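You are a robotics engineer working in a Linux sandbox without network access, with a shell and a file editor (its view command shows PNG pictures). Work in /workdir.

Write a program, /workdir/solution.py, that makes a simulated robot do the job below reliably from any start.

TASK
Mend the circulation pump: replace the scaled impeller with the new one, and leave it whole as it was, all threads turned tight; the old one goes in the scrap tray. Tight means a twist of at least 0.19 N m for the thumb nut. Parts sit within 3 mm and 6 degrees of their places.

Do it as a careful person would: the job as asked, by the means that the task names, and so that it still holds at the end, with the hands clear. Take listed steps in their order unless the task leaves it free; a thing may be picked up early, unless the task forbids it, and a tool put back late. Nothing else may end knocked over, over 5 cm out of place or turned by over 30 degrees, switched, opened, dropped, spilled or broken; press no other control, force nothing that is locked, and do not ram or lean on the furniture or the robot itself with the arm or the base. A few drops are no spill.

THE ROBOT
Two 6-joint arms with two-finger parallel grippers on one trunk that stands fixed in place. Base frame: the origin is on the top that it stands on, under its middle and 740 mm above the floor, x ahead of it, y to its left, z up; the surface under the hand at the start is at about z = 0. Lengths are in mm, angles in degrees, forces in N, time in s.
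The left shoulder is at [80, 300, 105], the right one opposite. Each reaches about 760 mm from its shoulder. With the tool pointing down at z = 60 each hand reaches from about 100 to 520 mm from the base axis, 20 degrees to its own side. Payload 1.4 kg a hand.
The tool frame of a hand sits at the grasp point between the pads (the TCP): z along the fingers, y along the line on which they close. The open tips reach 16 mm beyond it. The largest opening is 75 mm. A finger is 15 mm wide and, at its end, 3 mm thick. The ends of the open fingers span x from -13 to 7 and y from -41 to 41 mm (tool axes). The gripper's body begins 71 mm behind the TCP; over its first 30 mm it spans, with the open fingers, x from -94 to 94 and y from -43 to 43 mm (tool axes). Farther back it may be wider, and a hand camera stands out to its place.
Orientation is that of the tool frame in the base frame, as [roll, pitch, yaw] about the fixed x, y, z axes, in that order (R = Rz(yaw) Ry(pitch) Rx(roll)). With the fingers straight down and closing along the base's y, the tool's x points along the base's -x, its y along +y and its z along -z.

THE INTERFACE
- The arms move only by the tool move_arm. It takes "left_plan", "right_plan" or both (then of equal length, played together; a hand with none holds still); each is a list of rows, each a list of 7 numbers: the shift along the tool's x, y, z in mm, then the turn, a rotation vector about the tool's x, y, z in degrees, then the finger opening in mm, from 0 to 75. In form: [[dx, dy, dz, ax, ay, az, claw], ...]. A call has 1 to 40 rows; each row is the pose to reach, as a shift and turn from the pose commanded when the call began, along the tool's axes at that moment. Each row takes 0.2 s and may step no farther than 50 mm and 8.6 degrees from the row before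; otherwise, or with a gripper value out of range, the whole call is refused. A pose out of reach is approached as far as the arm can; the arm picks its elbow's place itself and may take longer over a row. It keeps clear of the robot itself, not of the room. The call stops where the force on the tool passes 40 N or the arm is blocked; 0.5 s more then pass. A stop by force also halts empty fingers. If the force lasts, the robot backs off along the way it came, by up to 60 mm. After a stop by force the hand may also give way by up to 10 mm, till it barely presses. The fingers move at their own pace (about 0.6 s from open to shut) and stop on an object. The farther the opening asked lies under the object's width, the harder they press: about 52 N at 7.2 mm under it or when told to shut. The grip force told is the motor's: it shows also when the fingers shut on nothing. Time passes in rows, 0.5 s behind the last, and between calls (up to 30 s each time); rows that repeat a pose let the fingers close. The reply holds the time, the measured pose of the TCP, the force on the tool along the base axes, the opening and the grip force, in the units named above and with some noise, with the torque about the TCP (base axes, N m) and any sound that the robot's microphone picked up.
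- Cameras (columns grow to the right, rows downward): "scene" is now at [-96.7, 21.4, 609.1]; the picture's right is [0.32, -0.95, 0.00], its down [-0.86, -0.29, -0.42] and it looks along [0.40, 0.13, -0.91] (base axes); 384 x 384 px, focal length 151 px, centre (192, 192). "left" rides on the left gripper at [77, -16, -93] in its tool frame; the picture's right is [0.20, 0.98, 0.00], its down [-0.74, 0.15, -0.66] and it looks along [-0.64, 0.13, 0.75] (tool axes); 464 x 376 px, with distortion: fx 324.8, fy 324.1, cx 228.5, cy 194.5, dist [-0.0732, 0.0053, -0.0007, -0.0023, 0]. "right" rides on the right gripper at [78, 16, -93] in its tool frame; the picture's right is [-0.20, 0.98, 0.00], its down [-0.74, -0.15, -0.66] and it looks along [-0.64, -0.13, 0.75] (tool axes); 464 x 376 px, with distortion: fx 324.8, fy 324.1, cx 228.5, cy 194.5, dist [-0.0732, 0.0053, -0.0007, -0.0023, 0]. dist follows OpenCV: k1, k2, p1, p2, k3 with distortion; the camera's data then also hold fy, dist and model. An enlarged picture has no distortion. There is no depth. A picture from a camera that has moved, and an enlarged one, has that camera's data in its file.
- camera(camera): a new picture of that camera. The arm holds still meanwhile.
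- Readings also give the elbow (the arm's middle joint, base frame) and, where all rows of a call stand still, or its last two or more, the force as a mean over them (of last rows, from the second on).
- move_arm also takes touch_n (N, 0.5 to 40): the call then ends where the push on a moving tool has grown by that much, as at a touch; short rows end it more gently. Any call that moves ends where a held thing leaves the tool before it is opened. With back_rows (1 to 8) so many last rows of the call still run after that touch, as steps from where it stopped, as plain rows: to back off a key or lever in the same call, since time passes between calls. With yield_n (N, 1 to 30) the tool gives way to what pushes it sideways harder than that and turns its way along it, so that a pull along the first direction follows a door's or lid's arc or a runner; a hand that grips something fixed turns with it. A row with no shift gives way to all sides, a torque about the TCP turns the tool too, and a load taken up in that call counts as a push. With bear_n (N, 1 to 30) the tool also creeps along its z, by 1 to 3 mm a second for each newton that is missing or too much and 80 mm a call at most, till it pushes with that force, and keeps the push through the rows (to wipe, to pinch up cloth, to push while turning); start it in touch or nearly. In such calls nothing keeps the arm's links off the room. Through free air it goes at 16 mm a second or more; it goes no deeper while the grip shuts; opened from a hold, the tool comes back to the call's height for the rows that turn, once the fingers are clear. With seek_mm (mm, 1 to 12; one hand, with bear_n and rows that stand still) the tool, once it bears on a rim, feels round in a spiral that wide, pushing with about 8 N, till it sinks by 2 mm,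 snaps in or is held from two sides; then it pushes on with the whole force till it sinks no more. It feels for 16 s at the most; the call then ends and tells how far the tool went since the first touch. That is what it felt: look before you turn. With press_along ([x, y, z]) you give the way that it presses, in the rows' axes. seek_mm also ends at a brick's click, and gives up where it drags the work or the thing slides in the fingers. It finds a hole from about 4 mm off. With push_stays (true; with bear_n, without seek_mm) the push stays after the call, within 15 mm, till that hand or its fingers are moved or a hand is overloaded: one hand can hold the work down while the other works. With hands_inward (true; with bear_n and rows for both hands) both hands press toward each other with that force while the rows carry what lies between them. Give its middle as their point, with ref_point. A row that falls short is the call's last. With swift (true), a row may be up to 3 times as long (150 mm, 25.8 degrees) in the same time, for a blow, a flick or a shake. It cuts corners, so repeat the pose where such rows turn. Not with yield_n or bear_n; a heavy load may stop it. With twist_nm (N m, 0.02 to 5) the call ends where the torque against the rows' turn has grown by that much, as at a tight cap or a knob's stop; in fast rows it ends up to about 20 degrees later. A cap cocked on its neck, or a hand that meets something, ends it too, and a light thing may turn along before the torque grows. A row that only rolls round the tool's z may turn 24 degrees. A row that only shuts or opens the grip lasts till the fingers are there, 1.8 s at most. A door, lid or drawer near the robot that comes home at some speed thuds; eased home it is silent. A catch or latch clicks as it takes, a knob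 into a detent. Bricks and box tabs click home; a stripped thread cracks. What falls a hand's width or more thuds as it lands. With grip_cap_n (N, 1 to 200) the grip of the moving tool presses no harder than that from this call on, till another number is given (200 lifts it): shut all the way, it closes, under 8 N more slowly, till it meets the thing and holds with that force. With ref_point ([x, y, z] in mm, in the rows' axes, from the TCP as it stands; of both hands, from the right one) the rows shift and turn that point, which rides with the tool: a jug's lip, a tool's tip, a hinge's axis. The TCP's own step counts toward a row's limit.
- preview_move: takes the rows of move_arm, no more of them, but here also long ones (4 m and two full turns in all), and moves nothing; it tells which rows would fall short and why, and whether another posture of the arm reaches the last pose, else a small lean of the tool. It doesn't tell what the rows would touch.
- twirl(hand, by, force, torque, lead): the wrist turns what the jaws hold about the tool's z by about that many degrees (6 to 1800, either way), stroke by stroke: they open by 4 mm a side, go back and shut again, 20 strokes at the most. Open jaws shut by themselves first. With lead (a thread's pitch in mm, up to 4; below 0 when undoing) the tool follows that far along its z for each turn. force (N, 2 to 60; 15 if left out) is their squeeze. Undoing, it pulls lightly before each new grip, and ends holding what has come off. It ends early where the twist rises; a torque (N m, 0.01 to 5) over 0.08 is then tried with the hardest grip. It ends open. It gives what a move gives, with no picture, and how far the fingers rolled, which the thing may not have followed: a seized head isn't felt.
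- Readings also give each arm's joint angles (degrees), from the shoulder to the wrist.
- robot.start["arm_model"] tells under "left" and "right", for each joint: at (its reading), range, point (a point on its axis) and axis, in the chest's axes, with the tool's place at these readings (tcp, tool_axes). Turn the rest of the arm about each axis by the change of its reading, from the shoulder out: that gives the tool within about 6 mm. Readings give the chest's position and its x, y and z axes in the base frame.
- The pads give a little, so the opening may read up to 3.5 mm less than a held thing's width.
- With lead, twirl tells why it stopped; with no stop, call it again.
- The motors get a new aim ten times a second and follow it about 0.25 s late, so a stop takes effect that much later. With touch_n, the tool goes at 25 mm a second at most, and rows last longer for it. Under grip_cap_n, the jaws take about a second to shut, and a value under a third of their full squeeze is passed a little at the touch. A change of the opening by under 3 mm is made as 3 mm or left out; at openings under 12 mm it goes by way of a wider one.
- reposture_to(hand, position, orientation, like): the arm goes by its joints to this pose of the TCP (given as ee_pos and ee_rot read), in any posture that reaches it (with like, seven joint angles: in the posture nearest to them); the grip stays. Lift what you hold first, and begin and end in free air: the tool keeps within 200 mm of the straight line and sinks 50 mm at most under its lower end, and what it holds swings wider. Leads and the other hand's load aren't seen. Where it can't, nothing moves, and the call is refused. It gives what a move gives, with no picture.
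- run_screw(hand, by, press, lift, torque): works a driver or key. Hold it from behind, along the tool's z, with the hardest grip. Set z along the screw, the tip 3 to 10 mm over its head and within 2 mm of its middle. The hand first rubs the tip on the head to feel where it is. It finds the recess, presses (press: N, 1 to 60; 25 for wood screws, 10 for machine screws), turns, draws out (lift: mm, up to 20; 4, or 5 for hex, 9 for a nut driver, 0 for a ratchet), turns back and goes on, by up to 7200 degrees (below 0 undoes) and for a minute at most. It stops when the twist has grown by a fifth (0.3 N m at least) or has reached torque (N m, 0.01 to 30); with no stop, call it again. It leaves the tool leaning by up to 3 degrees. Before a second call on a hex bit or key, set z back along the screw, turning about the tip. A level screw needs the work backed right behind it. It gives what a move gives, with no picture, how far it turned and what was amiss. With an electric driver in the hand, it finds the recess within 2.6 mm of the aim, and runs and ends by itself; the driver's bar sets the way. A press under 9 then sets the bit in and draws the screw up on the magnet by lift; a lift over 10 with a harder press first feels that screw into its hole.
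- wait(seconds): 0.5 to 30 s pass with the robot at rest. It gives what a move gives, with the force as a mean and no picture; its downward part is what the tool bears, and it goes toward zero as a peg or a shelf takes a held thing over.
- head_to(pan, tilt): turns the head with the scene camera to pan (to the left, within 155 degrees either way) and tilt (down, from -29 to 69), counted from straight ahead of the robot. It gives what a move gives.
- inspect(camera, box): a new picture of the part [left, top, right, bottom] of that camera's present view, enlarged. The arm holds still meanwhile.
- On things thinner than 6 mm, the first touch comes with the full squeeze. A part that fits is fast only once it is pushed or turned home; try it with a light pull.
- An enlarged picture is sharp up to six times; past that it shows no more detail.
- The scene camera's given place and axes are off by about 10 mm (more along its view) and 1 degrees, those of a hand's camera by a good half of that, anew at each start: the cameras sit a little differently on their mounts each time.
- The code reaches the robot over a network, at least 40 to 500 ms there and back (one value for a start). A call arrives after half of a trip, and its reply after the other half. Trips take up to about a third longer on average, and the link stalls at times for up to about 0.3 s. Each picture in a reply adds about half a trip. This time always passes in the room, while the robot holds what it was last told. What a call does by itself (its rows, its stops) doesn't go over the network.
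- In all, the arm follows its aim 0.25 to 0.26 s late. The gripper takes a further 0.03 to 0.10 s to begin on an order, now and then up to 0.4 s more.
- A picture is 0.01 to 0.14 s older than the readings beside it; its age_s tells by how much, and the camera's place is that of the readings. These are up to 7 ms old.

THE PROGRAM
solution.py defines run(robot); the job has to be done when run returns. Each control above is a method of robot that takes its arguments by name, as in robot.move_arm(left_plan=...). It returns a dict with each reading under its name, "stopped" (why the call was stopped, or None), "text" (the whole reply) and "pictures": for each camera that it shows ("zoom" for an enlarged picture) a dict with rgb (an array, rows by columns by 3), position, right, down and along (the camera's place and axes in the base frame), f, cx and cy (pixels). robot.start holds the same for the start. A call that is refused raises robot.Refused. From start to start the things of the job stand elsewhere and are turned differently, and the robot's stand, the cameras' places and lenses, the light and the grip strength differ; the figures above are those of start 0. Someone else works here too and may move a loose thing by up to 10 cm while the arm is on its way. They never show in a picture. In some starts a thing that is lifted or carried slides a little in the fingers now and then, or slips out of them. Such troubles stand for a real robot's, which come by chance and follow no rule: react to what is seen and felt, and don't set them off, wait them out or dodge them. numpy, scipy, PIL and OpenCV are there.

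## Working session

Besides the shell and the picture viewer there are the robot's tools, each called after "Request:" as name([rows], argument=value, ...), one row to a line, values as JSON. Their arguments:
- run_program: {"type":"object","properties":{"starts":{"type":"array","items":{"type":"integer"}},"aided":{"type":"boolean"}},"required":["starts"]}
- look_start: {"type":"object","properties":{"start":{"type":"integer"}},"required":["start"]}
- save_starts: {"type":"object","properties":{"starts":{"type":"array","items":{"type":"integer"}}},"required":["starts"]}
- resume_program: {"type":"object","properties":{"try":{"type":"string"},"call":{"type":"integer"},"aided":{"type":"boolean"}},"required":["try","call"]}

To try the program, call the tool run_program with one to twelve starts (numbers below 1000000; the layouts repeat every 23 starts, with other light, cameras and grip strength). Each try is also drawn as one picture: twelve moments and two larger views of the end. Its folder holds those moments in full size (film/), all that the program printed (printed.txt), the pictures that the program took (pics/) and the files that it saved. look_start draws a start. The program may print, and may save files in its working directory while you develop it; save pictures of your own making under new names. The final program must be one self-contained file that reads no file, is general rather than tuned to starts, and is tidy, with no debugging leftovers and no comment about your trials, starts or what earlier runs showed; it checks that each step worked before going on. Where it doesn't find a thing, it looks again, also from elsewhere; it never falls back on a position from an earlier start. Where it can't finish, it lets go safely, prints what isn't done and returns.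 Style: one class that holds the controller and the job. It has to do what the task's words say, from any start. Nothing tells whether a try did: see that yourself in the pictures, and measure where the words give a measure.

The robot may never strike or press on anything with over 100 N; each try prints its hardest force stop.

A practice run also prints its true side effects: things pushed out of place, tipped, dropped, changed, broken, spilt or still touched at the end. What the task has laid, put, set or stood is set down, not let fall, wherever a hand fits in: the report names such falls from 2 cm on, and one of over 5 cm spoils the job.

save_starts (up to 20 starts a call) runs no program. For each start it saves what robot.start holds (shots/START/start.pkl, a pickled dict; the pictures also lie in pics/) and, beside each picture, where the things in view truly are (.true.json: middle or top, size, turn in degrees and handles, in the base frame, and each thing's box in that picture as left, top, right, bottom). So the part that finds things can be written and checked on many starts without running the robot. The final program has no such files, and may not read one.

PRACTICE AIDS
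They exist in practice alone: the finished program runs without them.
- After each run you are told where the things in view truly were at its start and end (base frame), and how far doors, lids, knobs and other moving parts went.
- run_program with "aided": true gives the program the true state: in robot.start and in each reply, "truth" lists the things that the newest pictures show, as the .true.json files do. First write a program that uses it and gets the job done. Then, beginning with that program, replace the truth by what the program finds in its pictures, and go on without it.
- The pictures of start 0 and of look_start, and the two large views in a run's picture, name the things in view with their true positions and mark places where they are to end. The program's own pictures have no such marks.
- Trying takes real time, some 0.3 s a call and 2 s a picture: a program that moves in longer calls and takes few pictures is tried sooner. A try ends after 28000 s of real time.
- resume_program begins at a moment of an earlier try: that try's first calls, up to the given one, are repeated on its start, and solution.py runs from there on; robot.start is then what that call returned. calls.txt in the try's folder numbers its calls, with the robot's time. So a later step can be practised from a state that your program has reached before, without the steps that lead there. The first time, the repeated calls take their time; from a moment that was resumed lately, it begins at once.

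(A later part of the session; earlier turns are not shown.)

```bash
cd /workdir/dev; cat p2.py p3.py
```

```text
    # ---- pictures

    @staticmethod
    def camera_pose(picture):
        axes = np.array([picture["right"], picture["down"], picture["along"]]).T
        return frame(picture["position"], Rotation.from_matrix(axes).as_matrix())

    @staticmethod
    def project(picture, X):
        z = np.maximum(X[..., 2], 1.0)
        x, y = X[..., 0] / z, X[..., 1] / z
        if "dist" in picture:
            k1, k2, p1, p2, k3 = picture["dist"]
            r2 = np.minimum(x * x + y * y, 3)
            g = 1 + r2 * (k1 + r2 * (k2 + r2 * k3))
            x, y = x * g + 2 * p1 * x * y + p2 * (r2 + 2 * x * x), y * g + p1 * (r2 + 2 * y * y) + 2 * p2 * x * y
        return np.stack([picture["f"] * x + picture["cx"] - 0.5, picture.get("fy", picture["f"]) * y + picture["cy"] - 0.5], -1)

    def snap(self):
        """A picture of the hand camera, with the camera's true pose."""
        picture = self.call("camera", camera="left")["pictures"]["left"]
        return self.mask_fingers(dict(picture, pose=self.tool() @ inv(self.mount)))

    def enlarge(self, picture, p):
        """A new picture of the hand camera's present view that shows a point as from close by."""
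        X = apply(inv(picture["pose"]), p)
        size = np.array(picture["hidden"].shape[::-1])
        half = size / 2 * min(0.9, 140 / norm(X))
        middle = np.clip(self.project(picture, X), half, size - half)
        zoom = self.call("inspect", camera="left", box=[int(a) for a in (*(middle - half), *(middle + half))])["pictures"]["zoom"]
        return self.mask_fingers(dict(zoom, pose=picture["pose"] @ inv(self.camera_pose(picture)) @ self.camera_pose(zoom)))

    def mask_fingers(self, picture):
        far = [[5.9, 30, -66], [5.9, 0, -70], [-70, 1.4, -58]]
        outline = np.vstack([FINGER, far]) + [0, self.state["left_gripper_width"] / 2, 0]
        hidden = np.zeros(picture["rgb"].shape[:2], np.uint8)
        for side in (-1, 1):
            for corners in ([0, 1, 2, 3, 4, 7, 8], [4, 5, 6, 7, 8]):
                uv = self.project(picture, apply(inv(picture["pose"]) @ self.tool(), outline[corners] * [1, side, 1]))
                cv2.fillConvexPoly(hidden, cv2.convexHull(np.round(uv).astype(np.int32)), 1)
        return self.prepare(picture, cv2.dilate(hidden, np.ones((7, 7), np.uint8)) > 0)

    def overview(self):
        """The bench in the scene camera, joined from enlarged tiles."""
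        whole = self.call("camera", camera="scene")["pictures"]["scene"]
        pose = self.camera_pose(whole)
        bench = [(x, y, z) for x, y in ((60, -250), (0, 620), (520, -300), (600, 600)) for z in (0, 100)]
        uv = self.project(whole, apply(inv(pose), bench))
        size, tile, zoom = len(whole["rgb"]), 96, 4
        counts = np.minimum(np.ceil(np.ptp(uv, axis=0) / tile - 0.25), size // tile).astype(int)
        corner = np.clip((uv.min(0) + uv.max(0) - counts * tile) / 2, 0, size - counts * tile).astype(int)
        rows = []
        for top in corner[1] + tile * np.arange(counts[1]):
            boxes = [[int(left), int(top), int(left + tile), int(top + tile)]
                     for left in corner[0] + tile * np.arange(counts[0])]
            tiles = [self.call("inspect", camera="scene", box=b)["pictures"]["zoom"]["rgb"] for b in boxes]
            rows.append(np.hstack([cv2.resize(t, (tile * zoom, tile * zoom)) for t in tiles]))
        return self.prepare(dict(rgb=np.vstack(rows), pose=pose, f=whole["f"] * zoom,
                                 cx=(whole["cx"] - corner[0]) * zoom, cy=(whole["cy"] - corner[1]) * zoom))

    def prepare(self, picture, hidden=None):
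        image = cv2.GaussianBlur(np.sqrt(picture["rgb"].astype(np.float32) + 10) * 16, (0, 0), 0.7)
        hidden = np.zeros(image.shape[:2], bool) if hidden is None else hidden
        return dict(picture, image=image, hidden=hidden, slant=self.slant(image, hidden))

    @staticmethod
    def slant(image, hidden, blur=1.2):
        """At each pixel the cosine and sine of twice the edge's direction, fading where there is no edge."""
        soft = cv2.GaussianBlur(image, (0, 0), blur)
        gx, gy = cv2.Sobel(soft, -1, 1, 0) / 8, cv2.Sobel(soft, -1, 0, 1) / 8
        xx, xy, yy = (gx * gx).sum(2), (gx * gy).sum(2), (gy * gy).sum(2)
        return (np.stack([xx - yy, 2 * xy]) / (xx + yy + 16) * ~hidden).astype(np.float32)

    # ---- outline fitting

    @staticmethod
    def outline(shape, eye, step):
        """Points and tangents of a shape's marked edges."""
        points, tangents = [], []

        def add_line(a, b, step):
            a, b = np.array(a, float), np.array(b, float)
            n = max(3, int(norm(b - a) / step))
            points.append(a + (np.arange(n)[:, None] + 0.5) / n * (b - a))
            tangents.append(np.tile((b - a) / norm(b - a), (n, 1)))

        for kind, a, b, c, d, z0, z1, edges in shape:
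            if kind == "box":
                if "x" in edges:
                    for y in (c, d):
                        add_line((a, y, z1), (b, y, z1), step * (2 if z1 < 10 else 1))
                if "y" in edges:
                    for x in (a, b):
                        add_line((x, c, z1), (x, d, z1), step * (2 if z1 < 10 else 1))
                continue
            for mark, r, z in (("o", d, z1), ("i", c, z1), ("b", d, z0), ("h", c, z0)):
                if mark in edges:
                    t = np.linspace(0, 2 * np.pi, max(20, int(2 * np.pi * r / step)), endpoint=False)
                    points.append(np.c_[a + r * np.cos(t), b + r * np.sin(t), 0 * t + z])
                    tangents.append(np.c_[-np.sin(t), np.cos(t), 0 * t])
            if "s" in edges:
                toward = np.arctan2(eye[1] - b, eye[0] - a)
                spread = np.arccos(min(1, d / max(1e-6, np.hypot(eye[0] - a, eye[1] - b))))
                for t in (toward - spread, toward + spread):
                    x, y = a + d * np.cos(t), b + d * np.sin(t)
                    add_line((x, y, z0), (x, y, z1), step)
        return np.vstack(points), np.vstack(tangents)

    @staticmethod
    def inside(shape, P, margin):
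        x, y, z = P[..., 0], P[..., 1], P[..., 2]
        hit = np.zeros(x.shape, bool)
        for kind, a, b, c, d, z0, z1, _ in shape:
            level = (z > z0 + min(margin, 0)) & (z < z1 - margin)
            if kind == "box":
                hit |= level & (x > a + margin) & (x < b - margin) & (y > c + margin) & (y < d - margin)
            else:
                r2 = (x - a) ** 2 + (y - b) ** 2
                hit |= level & (r2 < (d - margin) ** 2) & (r2 >= (max(0, c + margin) ** 2 if c else 0))
        return hit

    def on_picture(self, picture, pose, P, tangents):
        """Pixels and edge normals of model points, and which of them are in view."""
        X = apply(pose, P)
        uv = self.project(picture, X)
        t = self.project(picture, apply(pose, P + 0.2 * tangents)) - uv
        t /= norm(t, axis=1)[:, None] + 1e-9
        h, w = picture["hidden"].shape
        seen = (uv > 3).all(1) & (uv < [w - 4, h - 4]).all(1) & (X[:, 2] > 20) & (norm(X[:, :2], axis=1) < 1.6 * X[:, 2])
        seen[seen] = ~picture["hidden"][uv[seen, 1].astype(int), uv[seen, 0].astype(int)]
        return uv, np.c_[t[:, 1], -t[:, 0]], seen

    def visible(self, picture, shape, pose, others=(), step=2.0):
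        """Edge points of a shape that the camera sees, with their pixels and normals."""
        eye = inv(pose)[:3, 3]
        P, tangents = self.outline(shape, eye, step)
        uv, normals, seen = self.on_picture(picture, pose, P, tangents)
        rays = eye - P[seen]
        rays = P[seen][:, None] + (rays / norm(rays, axis=1)[:, None])[:, None] * RAY[:, None]
        covered = self.inside(shape, rays, 0.3).any(1)
        for other, its_pose in others:
            covered |= self.inside(other, apply(inv(its_pose) @ pose, rays[:, 3:]), -0.7).any(1)
        seen[seen] = ~covered
        return P[seen], uv[seen], normals[seen]

    @staticmethod
    def edge_search(picture, uv, normals, reach):
        """Nearest clear edge along each normal: its pixel and its weight."""
        s = np.arange(-reach - 1, reach + 1.01, 0.5)
        along = np.c_[-normals[:, 1], normals[:, 0]]
        profile = 0
        for k in (-1.3, 0, 1.3):
            q = (uv[:, None] + normals[:, None] * s[:, None] + k * along[:, None]).astype(np.float32)
            profile = profile + cv2.remap(picture["image"], q[..., 0], q[..., 1], cv2.INTER_LINEAR, borderMode=cv2.BORDER_REPLICATE) / 3
        g = norm(profile[:, 4:] - profile[:, :-4], axis=2) / 2
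        s = s[3:-3]
        before, here, after = g[:, :-2], g[:, 1:-1], g[:, 2:]
        merit = np.where((here >= before) & (here > after), np.sqrt(np.minimum(here, 25)) * np.exp(-(s / reach) ** 2), 0)
        at = np.arange(len(uv)), merit.argmax(1)
        shift = s[at[1]] + 0.25 * (before[at] - after[at]) / np.minimum(before[at] - 2 * here[at] + after[at], -1e-6)
        weight = np.clip((here[at] - 1.5) / 6, 0, 1) * (merit[at] > 0)
        return uv + normals * np.clip(shift, -reach, reach)[:, None], weight

    @staticmethod
    def slide(picture, uv, normals, reach):
        """How well the edges agree with the picture, for every shift within reach."""
        slant = np.pad(picture["slant"], ((0, 0), (reach, reach), (reach, reach)))
        size = 2 * reach + 1
        score = np.zeros((size, size), np.float32)
        for (u, v), (nx, ny) in zip(np.round(uv).astype(int), normals.astype(np.float32)):
            score += slant[0, v:v + size, u:u + size] * (nx * nx - ny * ny) + slant[1, v:v + size, u:u + size] * (2 * nx * ny)
        return score / max(1, len(uv))

    def refine(self, picture, sample, prior, spread, start=None, reaches=(6, 4, 3, 2, 2)):
        """Fits a pose to the edges. sample(pose) gives points, pixels and normals.

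        prior is the expected pose and spread its uncertainty along and about its own axes.
        Returns the pose, the share of points that lie on an edge, and the pose's uncertainty.
        """
        x = np.zeros(6) if start is None else vec_of(inv(prior) @ start)
        stiffness = np.asarray(spread, float) ** -2
        for reach in reaches:
            P, uv, normals = sample(prior @ pose_of(x))
            if len(P) < 12:
                return prior, 0.0, np.asarray(spread, float)
            found, weight = self.edge_search(picture, uv, normals, reach)

            def misses(x):
                return ((self.project(picture, apply(prior @ pose_of(x), P)) - found) * normals).sum(1)

            for _ in range(3):
                r = misses(x)
                J = np.stack([(misses(x + 1e-3 * e) - r) / 1e-3 for e in np.eye(6)], 1)
                w = weight / (1 + (4 * r / reach) ** 2) ** 1.5 / 0.6 ** 2
                H = J.T @ (J * w[:, None]) + np.diag(stiffness)
                x = x - np.linalg.solve(H, J.T @ (w * r) + x * stiffness)
        share = np.mean((np.abs(misses(x)) < 0.8) & (weight > 0.15))
        return prior @ pose_of(x), share, np.sqrt(np.diag(inv(H)))

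    def locate(self, picture, shape, pose, centre, spread, others=(), reach=0, depths=(0,), yaws=(0,), keep=3):
        """Pose of a shape in the camera's frame, searched for around the expected one."""
        centre = frame(centre)

        def sample(T, step=2.0):
            P, uv, normals = self.visible(picture, shape, T @ inv(centre), others, step)
            return P - centre[:3, 3], uv, normals

        prior = pose @ centre
        starts = []
        for depth in depths if reach else ():
            for yaw in yaws:
                T = frame(prior[:3, 3] / norm(prior[:3, 3]) * depth) @ prior @ turn(z=yaw)
                P, uv, normals = sample(T, 3.0)
                if len(P) >= 12:
                    score = self.slide(picture, uv, normals, reach)
                    v, u = np.unravel_index(score.argmax(), score.shape)
                    starts.append((score.max(), frame(np.array([u - reach, v - reach, 0]) * T[2, 3] / picture["f"]) @ T))
        starts = [T for _, T in sorted(starts, key=lambda s: -s[0])[:keep]] or [prior]
        T, share, doubt = max((self.refine(picture, sample, prior, spread, T) for T in starts), key=lambda fit: fit[1])
        return T @ inv(centre), share, doubt

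    def finger_edges(self, width):
        points, tangents = [], []
        for side in (-1, 1):
            for k, count in enumerate((20, 8, 2, 14, 20)):
                if k < 2 and side < 0 and width < 45:
                    continue
                edge = FINGER[k + 1] - FINGER[k]
                u = np.linspace(0.1, 0.9, count) if count > 2 else np.array([0.35, 0.6])
                points.append((FINGER[k] + u[:, None] * edge + [0, width / 2, 0]) * [1, side, 1])
                tangents.append(np.tile(edge / norm(edge) * [1, side, 1], (count, 1)))
        return np.vstack(points), np.vstack(tangents)

    def fit_mount(self, picture, width):
        """The tool's pose in the camera's frame, from the outline of the empty fingers."""
        picture = self.prepare(picture)
        P, tangents = self.finger_edges(width)

        def sample(T):
            uv, normals, seen = self.on_picture(picture, T, P, tangents)
            return P[seen], uv[seen], normals[seen]

        told = inv(self.camera_pose(picture)) @ self.reading()
        starts = []
        for depth in range(-32, 33, 4):
            T = frame([0, 0, depth]) @ told
            score = self.slide(picture, *sample(T)[1:], 40)
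            v, u = np.unravel_index(score.argmax(), score.shape)
            starts.append((score.max(), frame(np.array([u - 40, v - 40, 0]) * T[2, 3] / picture["f"]) @ T))
        starts.sort(key=lambda s: -s[0])
        return max((self.refine(picture, sample, told, [12, 12, 12, 0.6, 0.6, 0.6], T) for _, T in starts[:3]), key=lambda fit: fit[1])

    # ---- searching

    def top_view(self, picture, grid, z):
        """Edge slants and colours of a picture, laid onto a grid of places at height z."""
        X = apply(inv(picture["pose"]), np.dstack([grid, np.full(grid.shape[:2], z)]))
        uv = self.project(picture, X).astype(np.float32)
        unseen = cv2.remap(picture["hidden"].astype(np.uint8), uv, None, cv2.INTER_NEAREST, borderValue=1) > 0
        unseen |= norm(X[..., :2], axis=2) > 1.6 * X[..., 2]
        blur = 0.4 * CELL * picture["f"] / np.median(X[~unseen, 2]) if not unseen.all() else 1
        image = cv2.remap(cv2.GaussianBlur(picture["image"], (0, 0), blur), uv, None, cv2.INTER_LINEAR,
                          borderMode=cv2.BORDER_REPLICATE)
        return self.slant(image, unseen, 0.6), np.where(unseen[..., None], 9, self.chroma(image))

    @staticmethod
    def chroma(image):
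        return 2 * np.log(image[..., ::2] / image[..., 1:2])

    @staticmethod
    def likeness(chroma, colour):
        return np.exp(-0.5 * (((chroma - colour[:2]) / colour[2:]) ** 2).sum(-1))

    def scan(self, picture, shape, colour, z, centre, reach, yaws=(0,), count=4):
        """The upright poses at height z, within reach of a centre, that suit edges and colour best."""
        P, tangents = self.outline(shape, np.array([1.0, 0, 1e3]), 5.0 if len(yaws) > 1 else 2.5)
        level = np.abs(tangents[:, 2]) < 0.5
        P, tangents = P[level], tangents[level]
        rim, half = int(norm(P[:, :2], axis=1).max() / CELL) + 2, int(reach / CELL)
        steps, size = CELL * np.arange(-half - rim, half + rim + 1), 2 * half + 1
        grid = np.dstack(np.meshgrid(steps + centre[0], steps + centre[1]))
        views = {}
        for height in np.unique(P[:, 2].round(1)):
            slant, chroma = self.top_view(picture, grid, z + height)
            views[height] = slant, self.likeness(chroma, colour).astype(np.float32)
        scores = []
        for yaw in yaws:
            edges, tint = np.zeros((2, size, size), np.float32)
            for (x, y, height), (tx, ty, _) in zip(apply(turn(z=yaw), P), apply(turn(z=yaw), tangents)):
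                slant, likeness = views[height.round(1)]
                u, v = round(x / CELL) + rim, round(y / CELL) + rim
                edges += slant[0, v:v + size, u:u + size] * float(ty * ty - tx * tx)
                edges -= slant[1, v:v + size, u:u + size] * float(2 * tx * ty)
                u, v = round(0.8 * x / CELL) + rim, round(0.8 * y / CELL) + rim
                tint += likeness[v:v + size, u:u + size]
            scores.append((edges / len(P) + 0.1) * np.sqrt(tint / len(P)))
        best, which = np.max(scores, 0), np.argmax(scores, 0)
        found = []
        for _ in range(count):
            v, u = np.unravel_index(best.argmax(), best.shape)
            found.append((float(best[v, u]), frame((*grid[v + rim, u + rim], z)) @ turn(z=yaws[which[v, u]])))
            cv2.circle(best, (int(u), int(v)), max(4, rim // 2), -1.0, -1)
        return found
```

```bash
cd /workdir/dev; cat p4.py
```

```text
    # ---- what is where

    def in_pump(self, part, rise=0.0):
        """The pose of a part that stands so far over its seat."""
        return self.pump @ frame((part.x, 0, part.seat + rise))

    def where(self, part):
        if part is self.held:
            return self.tool() @ self.grasp
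        return self.in_pump(part, part.rise) if part.place == "pump" else part.pose

    def assembly(self, but=None):
        """The pump's shape with the parts that are on it."""
        return BODY + [solid for part in self.parts if part.place == "pump" and part is not but
                       for solid in moved(part.shape, part.x, part.seat + part.rise)]

    def loose(self, but=None):
        """Shapes and poses of the parts that are off the pump."""
        return [(part.shape, self.where(part)) for part in self.parts
                if part.place != "pump" and part is not but and self.where(part) is not None]

    def headroom(self):
        """The height of a carried part's underside, or of the fingertips, that clears the pump."""
        return max(solid[6] for solid in self.assembly()) + 10

    def things(self, but=None):
        """Shapes and poses of all that is known to stand on the bench."""
        things = [(BODY, self.pump), (walls(SCRAP_TRAY), self.scrap_tray), (walls(PARTS_TRAY), self.parts_tray), (LEAFLET, self.leaflet)]
        things += [(part.shape, self.where(part)) for part in self.parts if part is not self.held and part is not but]
        return [(shape, pose) for shape, pose in things if pose is not None]

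    def relief(self, P, margin, but=None):
        """The height of the tallest thing within a margin of each point."""
        top = np.zeros(len(P))
        for shape, pose in self.things(but):
            if norm(P[:, :2] - pose[:2, 3], axis=1).min() < 280:
                local = apply(inv(upright(pose, 0)), P)
                for solid in shape:
                    local[:, 2] = (solid[5] + solid[6]) / 2
                    hit = self.inside([solid], local, -margin)
                    top[hit] = np.maximum(top[hit], solid[6] + pose[2, 3])
        return top

    def screened(self, p, eye, but=None):
        """Whether something stands between a point and a camera."""
        line = np.linspace(p, eye, 150)
        return any(self.inside(shape, apply(inv(pose), line), -2).any() for shape, pose in self.things(but))

    def eye(self, T):
        """The hand camera's place for a pose of the tool."""
        return (T @ inv(self.mount))[:3, 3]

    def hides(self, part, T):
        """Whether something hides a loose part from the hand at a pose."""
        return self.screened(apply(part.pose, (0, 0, part.height / 2)) + (0, 0, 8), self.eye(T), part)

    def floor_at(self, p):
        """The height of the bench, of a tray's floor or of the pump's plate."""
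        floors = ((SCRAP_TRAY[0], self.scrap_tray, TRAY_FLOOR), (PARTS_TRAY[0], self.parts_tray, TRAY_FLOOR), (BODY[0], self.pump, 6))
        return max(z * self.inside([solid], np.r_[apply(inv(pose), p)[:2], solid[5] + 1], 0) for solid, pose, z in floors)

    # ---- looking

    def fit(self, picture, shape, pose, height, spread, others=(), **search):
        """Like locate, with poses in the base frame."""
        camera = inv(picture["pose"])
        others = [(other, camera @ its_pose) for other, its_pose in others]
        T, share, _ = self.locate(picture, shape, camera @ pose, (0, 0, height), spread, others, **search)
        return picture["pose"] @ T, share

    def fit_pump(self, picture, pose, spread, reach, but=None):
        """The pump's pose near an expected one, without going by the one part whose height is in doubt."""
        centre = pose @ up(90)
        others = self.loose() + ([(but.shape, self.where(but))] if but else [])
        return self.fit(picture, self.assembly(but), upright(centre, centre[2, 3]) @ up(-90), 90, spread, others, reach=reach,
                        depths=np.arange(-spread[2], spread[2] + 1, 3), yaws=(0,) if reach < 30 else range(-12, 13, 4))

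    def see_pump(self, picture, spread=(4, 4, 3, 0.3, 0.3, 1), reach=16, but=None):
        T, share = self.fit_pump(picture, self.pump, spread, reach, but)
        if share > 0.45:
            self.pump = T
        return share > 0.45

    def scan_pump(self, picture, pose, reach, count):
        shape = [solid for solid in self.assembly() if solid[6] > 70 or solid is BODY[0]]
        return self.scan(picture, shape, GREY, 0, pose[:3, 3], reach, yaw_of(pose) + np.arange(-20, 21, 4), count)

    def rescan_pump(self, picture, reach=130):
        """Finds the pump in a picture where it may be well off its known place."""
        fits = [self.fit_pump(picture, pose, (12, 12, 12, 3, 3, 3), 40) for _, pose in self.scan_pump(picture, self.pump, reach, 3)]
        T, share = max(fits, key=lambda fit: fit[1])
        if share > 0.5:
            self.pump = T
        return share > 0.5

    def see_held(self, picture):
        """Updates how the held part sits in the fingers. It is expected where it was gripped, or last slid to."""
        part, tool = self.held, self.tool()
        yaws = np.arange(-9, 10, 3) if part is self.cover else (0,)
        T, share = self.fit(picture, part.shape, tool @ self.first_grasp, part.grip, (1.5, 1.5, 1.5, 0.6, 0.6, 6),
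                            reach=18, depths=(-3, 0, 3), yaws=yaws)
        for tip in (0, -12, 12, -25, 25) if share < 0.5 else ():
            pose = tool @ frame(PAD) @ turn(y=tip) @ frame(-PAD) @ self.first_grasp
            slid, its_share = self.fit(picture, part.shape, pose, part.grip, (5, 5, 5, 3, 3, 6), reach=30,
                                       depths=(-8, -4, 0, 4, 8), yaws=2 * np.array(yaws), keep=2)
            if its_share > max(share + 0.1, 0.6):
                T, share = slid, its_share
        if share > 0.45:
            self.grasp = inv(tool) @ T
            if norm(vec_of(inv(self.first_grasp) @ self.grasp)) > 3.5:
                self.first_grasp = self.grasp
        return share > 0.45

    def see_part(self, part, picture, reach=14):
        """Updates the pose of a part that lies near its known place."""
        centre = part.pose @ up(part.height)
        expected = part.pose if slope_of(part.pose) > 3 else upright(centre, centre[2, 3]) @ up(-part.height)
        others = self.loose(part) + [(self.assembly(), self.pump)]
        search = dict(reach=reach, depths=(-3, 0, 3), yaws=(-4, 0, 4) if part is self.cover else (0,))
        T, share = self.fit(picture, part.shape, expected, part.height, (8, 8, 3, 0.6, 0.6, 3), others, **search)
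        if share < 0.6:
            tipped, its_share = self.fit(picture, part.shape, expected, part.height, (8, 8, 6, 8, 8, 4), others, **search)
            T, share = (tipped, its_share) if its_share > share + 0.15 else (T, share)
        if share < 0.58 or self.tint(picture, part, T) < 0.15:
            return False
        part.pose = T
        return True

    def tint(self, picture, part, pose):
        """How well the colour at a pose suits a part."""
        P = self.visible(picture, part.shape, inv(picture["pose"]) @ pose)[0] * [0.8, 0.8, 1]
        uv, _, seen = self.on_picture(picture, inv(picture["pose"]) @ pose, P, P)
        u, v = uv[seen].round().astype(int).T
        return self.likeness(self.chroma(picture["image"][v, u]), part.colour).sum() / max(1, len(u))

    def candidates(self, part, picture, centre, reach):
        """Likely poses of a loose part, on the bench or on top of the pump, leaving out places that are hidden or taken."""
        yaws = yaw_of(part.pose) + (np.arange(-90, 90, 5) if part is self.cover else np.zeros(1))
        taken = [pose[:2, 3] for shape, pose in self.loose(part) if shape is part.shape]
        found = [(score, up(self.floor_at(pose[:3, 3]) - 2) @ pose)
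                 for score, pose in self.scan(picture, part.shape, part.colour, 2, centre, reach, yaws, 12)]
        if norm(centre[:2] - self.pump[:2, 3]) < reach + 40:
            on_top = self.scan(picture, part.shape, part.colour, 101 if self.cover.place == "pump" else 86, self.pump[:3, 3], 50, yaws, 2)
            found += [(0.9 * score, pose) for score, pose in on_top]
        return [pose for score, pose in sorted(found, key=lambda pair: -pair[0])
                if score > 0.22 and all(norm(pose[:2, 3] - other) > 24 for other in taken) and
                not self.screened(apply(pose, (0, 0, part.height + 3)), picture["pose"][:3, 3], part)][:3]

    def identify(self, part, picture):
        """Updates the pose of a part that lies near its known place, upright or not."""
        middle, yaw = apply(part.pose, (0, 0, part.height / 2)), yaw_of(part.pose)
        picture, others = self.enlarge(picture, middle), self.loose(part) + [(self.assembly(), self.pump)]
        fits = []
        for slope, heading in ATTITUDES:
            if slope <= part.tips:
                pose = frame(middle) @ turn(z=heading) @ turn(y=slope) @ turn(z=yaw - heading) @ up(-part.height / 2)
                sway = 5 if slope % 180 else 0.8
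                T, share = self.fit(picture, part.shape, pose, part.height / 2, (9, 9, 9, sway, sway, 3), others, reach=26,
                                    depths=(-8, 0, 8), yaws=(-4, 0, 4) if part is self.cover else (0,), keep=1)
                fits.append((share - 0.08 * (slope > 0), T))
        share, T = max(fits, key=lambda fit: fit[0])
        if share < 0.55 or self.tint(picture, part, T) < 0.15:
            return False
        part.pose = T
        return True

    def spot(self, part, picture, reach):
        """Searches a hand picture for a loose part."""
        last = part.pose
        for part.pose in self.candidates(part, picture, last[:3, 3], reach):
            if self.identify(part, picture):
                return True
        part.pose = last
        return False

    def viewpoint(self, p, back, spin):
        """A pose of the hand over the pump's height that looks at a place with that spin, from that far short of it."""
        q = p - back * rot([0, 0, self.azimuth(p) + spin])[:, 0]
        spin = np.clip(spin + wrap(self.azimuth(p) - self.azimuth(q)), -105, 105)
        for radius in np.r_[np.clip(self.radius(q), 190, 480):189:-20]:
            T = self.hovering(radius, self.azimuth(q), self.headroom() + (self.held.grip if self.held else 20), spin)
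            if self.hand_clear(T, 75, margin=6):
                break
        return T

    def glance(self, p, back=50, part=None):
        """A picture of a place; if a part is looked for there, from a side on which nothing hides it."""
        ways = [(65, 105), (65, -105)] if self.radius(p) < 210 else [(back, spin) for spin in (0, 55, -55, 105, -105)]
        views = [self.viewpoint(p, *way) for way in (ways if part else ways[:1])]
        T = next((T for T in views if not self.screened(p + (0, 0, 12), self.eye(T), part)), views[0])
        self.opening = self.opening if self.held else 75
        self.carry(T)
        return self.snap()

    def see_scrap_tray(self):
        """Updates the scrap tray's pose. Returns the picture that shows it."""
        for _ in range(2):
            picture = self.glance(self.scrap_tray[:3, 3], 30)
            score, pose = self.scan(picture, SCRAP_TRAY, RED, 0, self.scrap_tray[:3, 3], 130, range(0, 90, 2), 1)[0]
            if score > 0.4:
                self.scrap_tray = pose
                return picture
            found = (self.scan(self.align(view), SCRAP_TRAY, RED, 0, BENCH, 480, range(0, 90, 2), 1)[0] for view in self.overviews())
            self.scrap_tray = next((pose for score, pose in found if score > 0.5), self.scrap_tray)
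        raise RuntimeError("the scrap tray is nowhere to be seen")

    def search(self, part):
        """Finds a loose part that isn't at its known place: near it, round the pump, then all over the bench."""
        last = part.pose
        p = last[:3, 3] * [1, 1, 0]
        sideways = rot([0, 0, self.azimuth(p)])[:, 1] * 120
        round_pump = sorted(apply(self.pump, [(70, 0, 6), (-70, 0, 6), (0, 75, 6), (0, -75, 6)]), key=lambda q: norm(q - p))
        places = [(p, 70), (p, 170), *((q, 50) for q in round_pump), (p + sideways, 90), (p - sideways, 90)]
        near = ((self.glance(q, back, part), q, 230) for q, back in places)
        wide = ((self.align(picture), np.array(BENCH), 480) for picture in self.overviews())
        for picture, centre, reach in chain(near, wide):
            for part.pose in self.candidates(part, picture, centre, reach):
                view = self.glance(apply(part.pose, (0, 0, part.height / 2)), 50, part)
                self.see_pump(view, (8, 8, 6, 1, 1, 1), 25)
                if self.spot(part, view, 50):
                    return
            part.pose = last
        raise RuntimeError(f"the {part.name} is nowhere to be seen")

    def overviews(self):
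        """Overviews with the arm to either side, and then with the head turned."""
        pan, tilt = self.robot.start["head pan, tilt"]
        for azimuth, swing in ((90, 0), (-20, 0), (90, 30), (90, -30)):
            self.travel(self.hovering(240, azimuth, 160), 160)
            if abs(self.state["head pan, tilt"][0] - pan - swing) > 3:
                self.call("head_to", pan=pan + swing, tilt=tilt)
            yield self.overview()

    def align(self, picture):
        """Corrects the pose of an overview by the pump in it."""
        T, share = self.fit(picture, self.assembly(), self.pump, 60, (20, 20, 15, 1, 1, 1), reach=45, depths=(-20, -10, 0, 10, 20))
        return dict(picture, pose=self.pump @ inv(T) @ picture["pose"]) if share > 0.45 else picture

    def pump_guesses(self, pictures):
        """Places where the pump may stand, with its likely yaws: from overviews, then all over the hand's range."""
        fitted = 0
        for picture in self.overviews():
            pictures.append(picture)
            if fitted < 0.75:
                mount, share, _ = self.fit_mount(self.snap(), 75)
                if share > fitted:
                    self.mount, fitted = mount, share
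            for score, pose in self.scan(picture, PUMP_TOP, GREY, 0, BENCH, 480, range(0, 180, 4)) if fitted > 0.5 else ():
                if score > (0.33 if len(pictures) == 1 else 0.22) and pose[0, 3] > 120 and 130 < self.radius(pose[:3, 3]) < 480:
                    yield pose[:3, 3], [yaw_of(pose)]
        for radius, azimuth in product((250, 370), (-20, 10, 40, -50, 70)) if fitted > 0.5 else ():
            yield self.polar(radius, azimuth), range(0, 180, 36)

    def confirm_pump(self, p, yaws):
        """Looks for the pump around a place with the hand camera, allowing for a wrist that isn't as it reads."""
        self.pump = frame(p)
        picture = self.glance(p, max(45, self.radius(p) - 300))
        fits = []
        for yaw in yaws:
            guesses = []
            for pitch, roll in product((0, -4, 4, -8, 8), (0, -4, 4)):
                offsets = np.array([0.0, 0, 0, pitch, roll, 0])
                view = dict(picture, pose=self.corrected(self.joints(), self.reading(), offsets) @ inv(self.mount))
                guesses.append((*self.scan_pump(view, frame(p) @ turn(z=yaw), 130, 1)[0], view, offsets))
            guesses.sort(key=lambda guess: -guess[0])
            fits += [(*self.fit_pump(view, pose, (12, 12, 12, 3, 3, 3), 40), offsets) for _, pose, view, offsets in guesses[:6]]
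        T, share, offsets = max(fits, key=lambda fit: fit[1])
        if share > 0.55:
            self.pump, self.offsets = T, offsets
        return share > 0.55

    def find_pump(self):
        """Finds the pump and ends with the hand over it. Returns the overviews taken."""
        pictures = []
        for p, yaws in self.pump_guesses(pictures):
            if self.confirm_pump(p, yaws):
                if norm(self.pump[:2, 3] - p[:2]) < 60 or self.confirm_pump(self.pump[:3, 3] * [1, 1, 0], [yaw_of(self.pump)]):
                    return pictures
        raise RuntimeError("the pump is nowhere to be seen")

    def fit_offsets(self, sightings):
        """Adds the present view of the pump to the sightings, and fits the joints' offsets and the pump's pose to them."""
        sightings.append((self.joints(), self.reading(), inv(self.pump) @ self.tool()))

        def misses(x):
            pump = frame((x[6], x[7], 0)) @ turn(z=x[8])
            views = [vec_of(inv(self.corrected(q, read, x[:6])) @ pump @ seen) for q, read, seen in sightings]
            return np.r_[x[:6] / [1, 0.7, 1, 3, 3, 3], (views / np.repeat([0.8, 0.25], 3)).ravel()]

        x = least_squares(misses, np.r_[self.offsets, self.pump[:2, 3], yaw_of(self.pump)], loss="soft_l1", f_scale=3).x
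        self.offsets, self.pump = x[:6], frame((x[6], x[7], 0)) @ turn(z=x[8])
        self.doubt = max(0, 3 - len(sightings))

    def warmth(self, picture, pose, point):
        """How much more red than blue shows at a point of the pump; 0 if it is out of sight."""
        uv, _, seen = self.on_picture(picture, inv(picture["pose"]) @ pose, point[None], point[None])
        if not seen[0] or self.screened(apply(pose, point + (0, 0, 6)), picture["pose"][:3, 3]):
            return 0
        return self.chroma(picture["image"][int(uv[0, 1]), int(uv[0, 0])]) @ (1, -1)

    def calibrate(self):
        """Looks at the pump from several postures to learn the joints' offsets, and on which side its grey pipe hides the bench."""
        sightings, warmths = [], []
        self.fit_offsets(sightings)
        for back, spin in ((30, 0), (0, 55), (0, 105), (70, 30), (0, -55), (0, -105), (-20, 0)):
            p = self.pump[:3, 3]
            self.travel(self.hovering(max(self.radius(p) - back, 190), self.azimuth(p), 155, spin), 155)
            picture = self.snap()
            if self.see_pump(picture, (8, 8, 6, 2, 2, 2), 35) or self.rescan_pump(picture, 50):
                warmths.append([self.warmth(picture, self.pump @ turn(z=yaw), PIPE_END) for yaw in (0, 180)])
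                self.fit_offsets(sightings)
        if len(sightings) < 4:
            raise RuntimeError("the hand camera doesn't make out the pump")
        self.pump = self.pump @ turn(z=180 * np.max(warmths, 0).argmin())

    def survey(self):
        """Finds the pump, both trays, the leaflet and the new impeller."""
        pictures = self.find_pump()
        self.calibrate()
        things = ((SCRAP_TRAY, RED, range(0, 90, 2)), (PARTS_TRAY, YELLOW, range(0, 180, 2)), (LEAFLET_LINES, PAPER, range(-180, 0, 2)))
        best = [(0, None)] * len(things)
        for picture in map(self.align, chain(pictures, self.overviews())):
            for k, (shape, colour, yaws) in enumerate(things):
                found = self.scan(picture, shape, colour, 0, BENCH, 480, yaws)
                if shape is LEAFLET_LINES:
                    found = [(score, pose) for score, pose in found if apply(inv(pose), self.pump[:3, 3])[1] < -120]
                best[k] = max([best[k], *found], key=lambda pair: pair[0])
            if best[0][0] > 0.5 and best[1][0] > 0.3:
                break
        else:
            raise RuntimeError("a tray is nowhere to be seen")
        self.scrap_tray, self.parts_tray, self.leaflet = (pose if score > 0.28 else None for score, pose in best)
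        self.new.pose = self.parts_tray @ up(TRAY_FLOOR)
        on_tray = [pose for pose in self.candidates(self.new, picture, self.parts_tray[:3, 3], 190) if pose[2, 3] > 1]
        self.new.pose = (on_tray + [self.new.pose])[0]
        if not self.spot(self.new, self.glance(self.new.pose[:3, 3]), 60):
            self.search(self.new)
```

```bash
cd /workdir/dev; cat p5.py p6.py
```

```text
    # ---- planning

    def hand_clear(self, T, opening, but=None, margin=3.0):
        """Whether the hand at a pose is free of everything but that part."""
        back = np.interp(HAND_LEVELS, [-50, -40, -21, 15], [-94, -60, -37, -7])
        thick = np.interp(HAND_LEVELS, [-71, -50, -26, 16], [28, 22, 13, 3])
        fingers = apply(T, [(x, side * (opening / 2 + y), z) for z, far, t in zip(HAND_LEVELS, back, thick)
                            for x in np.r_[far:6:8, 6] for y in np.linspace(0, t, 4) for side in (-1, 1)])
        body = apply(T, HAND_BODY)
        return ((fingers[:, 2] > self.relief(fingers, 1 + margin, but)).all() and
                (body[:, 2] > self.relief(body, 5 + 3 * margin, but) + 2 * margin).all())

    def hand_fits(self, T, part, margin=3.0):
        return self.reachable(T, margin) and self.hand_clear(T, part.gape, part, margin)

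    def grip_pose(self, part, pose, spin, tilt):
        """The tool's pose for gripping a part at a pose, square to its axis."""
        centre = pose @ up(part.grip)
        return centre @ inv(upright(centre, centre[2, 3])) @ self.hand_pose(centre[:3, 3], spin, tilt)

    def blindness(self, part, spin):
        """A cost for having the pump's body behind the camera's view while the hand is at a stud."""
        p = self.in_pump(part)[:3, 3]
        return 2 * max(0, (p - self.pump[:3, 3]) @ rot([0, 0, self.azimuth(p) + spin])[:, 0])

    def seat_yaw(self, part, grasp, margin):
        """The yaw at which a part that is held so can go into the pump, or None."""
        p = self.in_pump(part)[:3, 3]
        lean = slope_of(self.raised(self.hand_pose(p), self.headroom() + part.grip) @ DOWN)
        if slope_of(inv(grasp) @ DOWN) > lean + 17 - margin:
            return None
        straight = self.azimuth(p) - yaw_of(self.in_pump(part) @ inv(grasp))
        spins = sorted(SPINS[:11], key=lambda spin: abs(spin) + self.blindness(part, spin))
        for yaw in [0] if part.keeps_yaw else straight + np.array(spins):
            low, high = (self.in_pump(part, rise) @ turn(z=yaw) @ inv(grasp) for rise in (0, self.headroom() - part.seat))
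            if self.reachable(high, margin) and self.hand_fits(low, part, margin):
                return yaw
        return None

    def grips(self, part, pose):
        """Poses of the tool for gripping a part, the handiest first. A fallen one is gripped ready to be turned up."""
        if slope_of(pose) < 45:
            across = yaw_of(pose) + 90 - self.azimuth(pose[:3, 3])
            options = sorted((abs(wrap(spin - across, 180) if part is self.cover else spin) + 4 * abs(tilt) + 0.1 * abs(spin), spin, tilt)
                             for spin in SPINS for tilt in TILTS)
            return [self.grip_pose(part, pose, spin, tilt) for _, spin, tilt in options]
        p = apply(up(2) @ pose, (0, 0, part.grip))
        heading = np.degrees(np.arctan2(pose[1, 2], pose[0, 2])) - self.azimuth(p)
        ways = [(heading, LEANS[0]), (heading + 180, LEANS[1])][:1 if part.shape is IMPELLER else 2]
        if slope_of(pose) > 150:
            ways = [(spin, LEANS[1]) for spin in SPINS]
        return [self.hand_pose(p, spin, share * tilt) for share in (1, 0.8, 0.6, 0.3, 0) for spin, tilt in ways]

    def by_pump(self, p):
        return norm(p[:2] - self.pump[:2, 3]) < 105

    def way_out(self, part):
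        """The shift that takes a loose part out from under the pump's overhangs."""
        pose = self.where(part)
        away = (pose - self.pump)[:3, 3] * [1, 1, 0]
        rim = apply(pose, self.outline(part.shape, np.array([1.0, 0, 1e3]), 6)[0])
        for distance in range(0, 60, 5) if part.place != "pump" and self.by_pump(pose[:3, 3]) else ():
            shift = away / max(1, norm(away)) * distance
            if self.relief(rim + shift, 3, part).max() < rim[:, 2].max() + 15:
                return frame(shift + (0, 0, min(distance, 4)))
        return np.eye(4)

    def plan_hold(self, part, goal):
        """The tool's pose in the frame of a part for taking it to a goal, or at least for lifting it."""
        pose = self.where(part)
        lift = up(self.headroom() - pose[2, 3] if part.place == "pump" else 30) @ self.way_out(part)
        grips = [T for T in self.grips(part, pose)
                 if self.reachable(lift @ T) and all(norm(vec_of(inv(U) @ T)) > 25 for U in self.blocked)]
        grips.sort(key=lambda T: part.place != "pump" and self.hides(part, up(20) @ T))
        for margin, seating in ((4, 4), (4, 2), (4, 0), (1, 2), (1, 0)):
            for T in grips if goal == "pump" or not seating else ():
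                if (self.hand_fits(T, part, margin) and (not seating or self.seat_yaw(part, inv(T) @ pose, seating) is not None) and
                        self.spares_body(T)):
                    return inv(pose) @ T
        raise RuntimeError(f"the {part.name} is out of the hand's reach")

    def put(self, part, grasp, p, spin, lean):
        """The pose of a held part that touches the floor at p, with the hand at that spin and the part at that lean."""
        pose = frame(p) @ turn(z=self.azimuth(p) + spin) @ turn(y=-lean) @ turn(z=-yaw_of(inv(grasp)))
        return up(self.floor_at(p) - span(part.shape, pose)[0]) @ pose

    def plan_parking(self, part, grasp, avoid):
        """A pose on a free place of the bench or the parts tray, away from the points to avoid, as upright as can be."""
        corners = apply(self.parts_tray, [(x, y, 0) for x in (-125, 125) for y in (-155, 155)])
        corners = sorted(corners, key=lambda p: -norm(p - self.scrap_tray[:3, 3]))[:2] + [min(corners, key=self.radius)]
        known = [self.base + (0, 90), (0, 0), *(p[:2] for p in corners),
                 *(pose[:2, 3] for pose in (self.pump, self.scrap_tray, self.parts_tray))]
        if self.leaflet is not None:
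            known += [apply(self.leaflet, (x, -130, 0))[:2] for x in (-200, 200)]
        bench = cv2.convexHull(np.array(known, np.float32))
        rim = self.outline(part.shape, np.array([1.0, 0, 1e3]), 12)[0]
        footprint = np.vstack([rim, rim * 0.5]) * [1, 1, 0]
        places = [self.polar(r, a) for r in range(210, 450, 15) for a in range(-90, 110, 4)]
        places = [p for p in places if norm(p - self.scrap_tray[:3, 3]) > 100 and not self.by_pump(p)]
        places.sort(key=lambda p: norm(p - self.pump[:3, 3]) + 0.8 * abs(self.radius(p) - 300))
        tilt = np.degrees(np.arctan2(-grasp[0, 2], -grasp[2, 2]))
        lean = np.clip(tilt, *LEANS) - tilt
        for margin, room in ((32, 110), (25, 85), (20, 50), (10, 0)):
            free = (self.relief(np.array(places), margin + 12) == 0) & (self.relief(np.array(places), room) < 55)
            for p in np.array(places)[free]:
                if any(norm(p[:2] - q[:2]) < part.width / 2 + 35 for q in avoid):
                    continue
                for spin in (0, 30, -30, 60, -60, 90, -90):
                    pose = self.put(part, grasp, p, spin, lean)
                    under, T = apply(pose, footprint), pose @ inv(grasp)
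                    if (all(cv2.pointPolygonTest(bench, tuple(map(float, q[:2])), False) > 0 for q in under) and
                            min(norm(under, axis=1).min() + 20, norm(under[:, :2] - self.base, axis=1).min()) > 150 and
                            not self.relief(under, margin).any() and self.hand_fits(T, part, 4) and self.reachable(up(32) @ T) and
                            self.spares_body(T)):
                        return pose
        raise RuntimeError(f"there is no room to put the {part.name} down")

    def plan_scrapping(self, part):
        """A pose in the scrap tray for the held part, as central and as upright as the reach allows."""
        spots = [apply(self.scrap_tray, (x, y, 0)) for x in (-26, 0, 26) for y in (-26, 0, 26)]
        for lean, p in product(range(0, 130, 4), (spots[4], min(spots, key=self.radius))):
            pose = self.put(part, self.grasp, p, 0, lean)
            T = pose @ inv(self.grasp)
            if self.hand_fits(T, part) and self.reachable(up(32) @ T) and self.spares_body(T):
                return pose
        raise RuntimeError("the scrap tray is out of the hand's reach")

    def plan_strokes(self, nut):
        """The tilt and the range of spin for turning a nut."""
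        best = (0, 0, 0, 0)
        for tilt in (0, 6, 12, 18, 24, -8, -16):
            first = None
            for spin in range(-115, 116, 5):
                low, high = (self.grip_pose(nut, self.in_pump(nut, rise), spin, tilt) for rise in (0, THREAD + 2))
                if self.reachable(high, 2) and self.hand_fits(low, nut, 2):
                    first = spin if first is None else first
                    best = max(best, (spin - first - 2 * abs(tilt), tilt, first, spin))
                else:
                    first = None
            if best[0] > 190:
                break
        if best[3] - best[2] < 50:
            raise RuntimeError("a thumb nut is out of the hand's reach")
        return best[1:]

    # ---- handling

    def holding(self):
        part = self.held
        return (part.squeeze + part.width) / 2 < self.state["left_gripper_width"] < part.width + 4

    def carry(self, T):
        """Goes to a pose over the top of the pump."""
        return self.travel(T, self.headroom() + (self.held.grip if self.held else 8))

    def slide_to(self, T, force, way=-1, home=False):
        """Moves the held part straight down or up to a pose, harder while it sticks. With home, it ends against a stop.

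        Returns the way that is left.
        """
        left, push = way * (T[2, 3] - self.tool()[2, 3]), 0
        for _ in range(40):
            before = left
            ahead = max(left - (9 if way > 0 else 5), -3 if home else -1.5)
            stopped = self.follow([self.loaded(up(-way * ahead) @ T, -way * push)])
            left = way * (T[2, 3] - self.tool()[2, 3])
            if stopped or left < (-6 if home else 1) or not self.holding():
                break
            if before - left > 10:
                push = 0
            elif before - left < 1:
                force = min(force, push + 12) if left < 2 else force
                if push >= force:
                    break
                push += 4
        if push:
            self.follow([up(-way * left) @ T])
        return left

    def sight(self, part):
        """Looks at a part that isn't in the hand. One that the pump hides is reckoned from the pump."""
        picture = self.snap()
        if part.place == "pump":
            return self.see_pump(picture) or self.rescan_pump(picture)
        if self.by_pump(part.pose[:3, 3]) and self.hides(part, self.tool()):
            beside = inv(self.pump) @ part.pose
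            self.see_pump(picture)
            part.pose = self.pump @ beside
            return True
        return self.see_part(part, picture) or self.spot(part, picture, 130)

    def reach_for(self, part, hold):
        """Brings the open fingers round a part. Gives up where it isn't as planned."""
        self.opening = part.gape
        planned = self.where(part)
        top = span(part.shape, planned)[1]
        if self.carry(self.raised(planned @ hold, top + 22)):
            self.blocked.append(planned @ hold)
            return False
        for rise, within in ((top + 10 - apply(planned @ hold, PAD)[2], 15), (0, 6)):
            if not self.sight(part):
                self.blocked.append(planned @ hold)
                self.withdraw()
                self.search(part)
                return False
            change, planned = vec_of(inv(planned) @ self.where(part)), self.where(part)
            if norm(change[:3]) > within or norm(change[3:]) > 8:
                return False
            if rise:
                self.settle(up(rise) @ planned @ hold, 2.5, 20)
            if self.settle(planned @ hold) or norm(vec_of(inv(self.tool()) @ planned @ hold)[:3]) > 4:
                self.blocked.append(planned @ hold)
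                return False
        return True

    def withdraw(self, rise=30):
        T = self.tool()
        T = self.raised(T, apply(T, PAD)[2] + rise)
        self.go(T, 12)
        self.trim(T, 2)

    def let_go(self, place):
        part, pose, self.held = self.held, self.where(self.held), None
        part.place, part.pose, part.rise = place, pose, (inv(self.pump) @ pose)[2, 3] - part.seat
        self.follow([part.gape])
        self.withdraw(part.height - part.grip + 22)

    def take(self, part, goal):
        """Grips a part and lifts it clear."""
        hold = self.plan_hold(part, goal)
        if not self.reach_for(part, hold):
            return
        self.follow([part.squeeze])
        pose, place, out = self.where(part), part.place, self.way_out(part)
        grasp = inv(self.tool()) @ pose
        self.grasp = self.first_grasp = frame((0, -apply(grasp, (0, 0, part.grip))[1], 0)) @ grasp
        self.held, part.place = part, "hand"
        if not self.holding():
            self.let_go(place)
            return self.gauge(part) if place == "pump" else self.search(part)
        if place == "pump":
            self.slide_to(up(part.entry + 4 - pose[2, 3]) @ pose @ hold, part.force, 1)
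            if self.holding() and self.where(part)[2, 3] < part.entry - 1.5:
                self.let_go(place)
                return self.gauge(part)
        elif out[2, 3]:
            self.go(out @ pose @ hold, 8)
        self.go(up(self.headroom() - pose[2, 3] if place == "pump" else 30) @ out @ pose @ hold, 12)
        self.watch()

    def watch(self, pump=False):
        """Looks at the held part, and at the pump if asked. Tells whether all is in order."""
        picture = self.snap()
        if not self.holding():
            self.lose()
            return False
        seen = self.see_held(picture)
        return seen and (not pump or self.see_pump(picture) or self.rescan_pump(picture))

    def lose(self):
        """Finds the part that has left the fingers."""
        part = self.held
        if norm((inv(self.in_pump(part)) @ self.where(part))[:2, 3]) < 20:
            self.let_go("pump")
            return self.gauge(part)
        self.let_go("bench")
        part.pose = upright(part.pose, 0)
        self.search(part)

    def set_down(self, part, plan, place):
        """Sets the held part down at the pose that plan() gives."""
        pose = plan()
        stopped, before = self.carry(up(30) @ pose @ inv(self.grasp)), self.grasp
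        self.watch()
        if self.held is None:
            return
        if stopped:
            self.booked.append(pose[:3, 3])
            return
        if norm(vec_of(inv(before) @ self.grasp)[3:]) > 4:
            pose = plan()
        T = pose @ inv(self.grasp)
        self.settle(up(7) @ T, 1.5)
        if self.slide_to(T, 4, home=True) > 9:
            self.booked.append(pose[:3, 3])
            return self.withdraw()
        self.let_go(place)
        leaning = slope_of(part.pose) > 8
        part.pose = upright(part.pose, span(part.shape, part.pose)[0])
        if leaning and place == "bench":
            self.search(part)
        else:
            self.see_part(part, self.snap(), 20)

    def park(self, part):
        self.set_down(part, lambda: self.plan_parking(part, self.grasp, self.booked), "bench")

    def scrap(self, part):
        self.see_scrap_tray()
        if self.watch() or self.held:
            self.set_down(part, lambda: self.plan_scrapping(part), "scrap")

    def gauge(self, part, expected=None):
        """Finds how high a part sits on its guide, or else where it has gone. Tells whether it sits as expected."""
        picture = self.snap()
        self.see_pump(picture, but=part)
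        others = self.loose() + [(self.assembly(part), self.pump)]
        fits = [self.fit(picture, part.shape, self.in_pump(part, rise), part.height, (0.7, 0.7, 3, 0.7, 0.7, 1), others)
                for rise in np.arange(0, part.entry - part.seat + 3, 3)]
        T, share = max(fits, key=lambda fit: fit[1])
        if share < 0.45:
            part.pose, part.place = self.where(part), "bench"
            if not self.see_part(part, picture, 30):
                self.search(part)
            return False
        part.rise = max(0.0, (inv(self.pump) @ T)[2, 3] - part.seat)
        if expected is not None and abs(part.rise - expected) < part.blur:
            part.rise = expected
        return part.rise == expected

    def feel_guide(self, part, aim):
        """Rests the held part beside its hole on the guide's tip. The height felt gives its distance from the camera."""
        entry = part.entry - part.seat
        self.settle(aim(entry + 6, 0, 5), 1.2)
        error = self.slide_to(aim(entry, 0, 5), 4, home=True)
        pose = self.where(part)
        ray = apply(pose, (0, 0, part.height)) - self.eye(self.tool())
        self.grasp = inv(self.tool()) @ frame(ray / ray[2] * -np.clip(error, -4, 4)) @ pose

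    def insert(self, part):
        """Lowers the held part onto its guide and pushes it home."""
        yaw = self.seat_yaw(part, self.grasp, 1)
        if yaw is None:
            return self.park(part)
        entry, clear = part.entry - part.seat, self.headroom() - part.seat
        guides = [(-STUD, 0, 0), (STUD, 0, 0)] if part is self.cover else [(0, 0, 0)]
        small = part.width < 30

        def aim(rise, along=0, across=0):
            T = self.in_pump(part, rise) @ turn(z=yaw) @ inv(self.grasp)
            return frame(rot([0, 0, yaw_of(T)]) @ (along, across, 0)) @ T

        stopped = self.carry(aim(clear))
        for look in range(7):
            if not self.watch(pump=True) or stopped:
                return
            miss = apply(inv(self.in_pump(part) @ turn(z=yaw)) @ self.where(part), guides) - guides
            if look > 1 and (small or norm(miss[:, :2], axis=1).max() < 0.3 + 0.12 * look):
                break
            if not self.hand_fits(aim(part.thread), part, 1):
                return self.withdraw()
            self.settle(aim(entry + (5 if look else 18 if part is self.ring else 10)), 0.4)
        if small:
            self.feel_guide(part, aim)
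        free = min(entry - part.thread, 7)
        for shift in SEEK:
            if small or any(shift):
                self.go(up(4) @ self.tool())
                self.settle(aim(entry + 3, *shift), 0.4)
            left = self.slide_to(aim(entry - free, *shift), 4)
            if small and free / 2 < left < free - 1 and self.holding():
                left = self.slide_to(aim(entry - free, *shift), part.force / 2)
            if left < free / 2 + 0.5 or not self.holding():
                break
        else:
            return self.go(aim(clear), 12)
        if self.holding() and self.slide_to(aim(part.thread, *shift), part.force, home=True) > 4 and self.holding():
            self.slide_to(aim(entry + 4, *shift), part.force, 1)
            return
        self.let_go("pump")
        self.gauge(part, part.thread)

    def bring(self, part, goal):
        """Takes a part to the "bench", the "scrap" tray or the "pump", whatever happens on the way."""
        self.blocked = []
        for _ in range(20):
            if part.place == goal and (part.rise <= part.thread if goal == "pump" else part.pose[2, 3] < 45):
                return
            if self.held is part:
                dict(pump=self.insert, scrap=self.scrap, bench=self.park)[goal](part)
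            else:
                self.take(part, goal)
        raise RuntimeError(f"the {part.name} didn't get to the {goal}")
```

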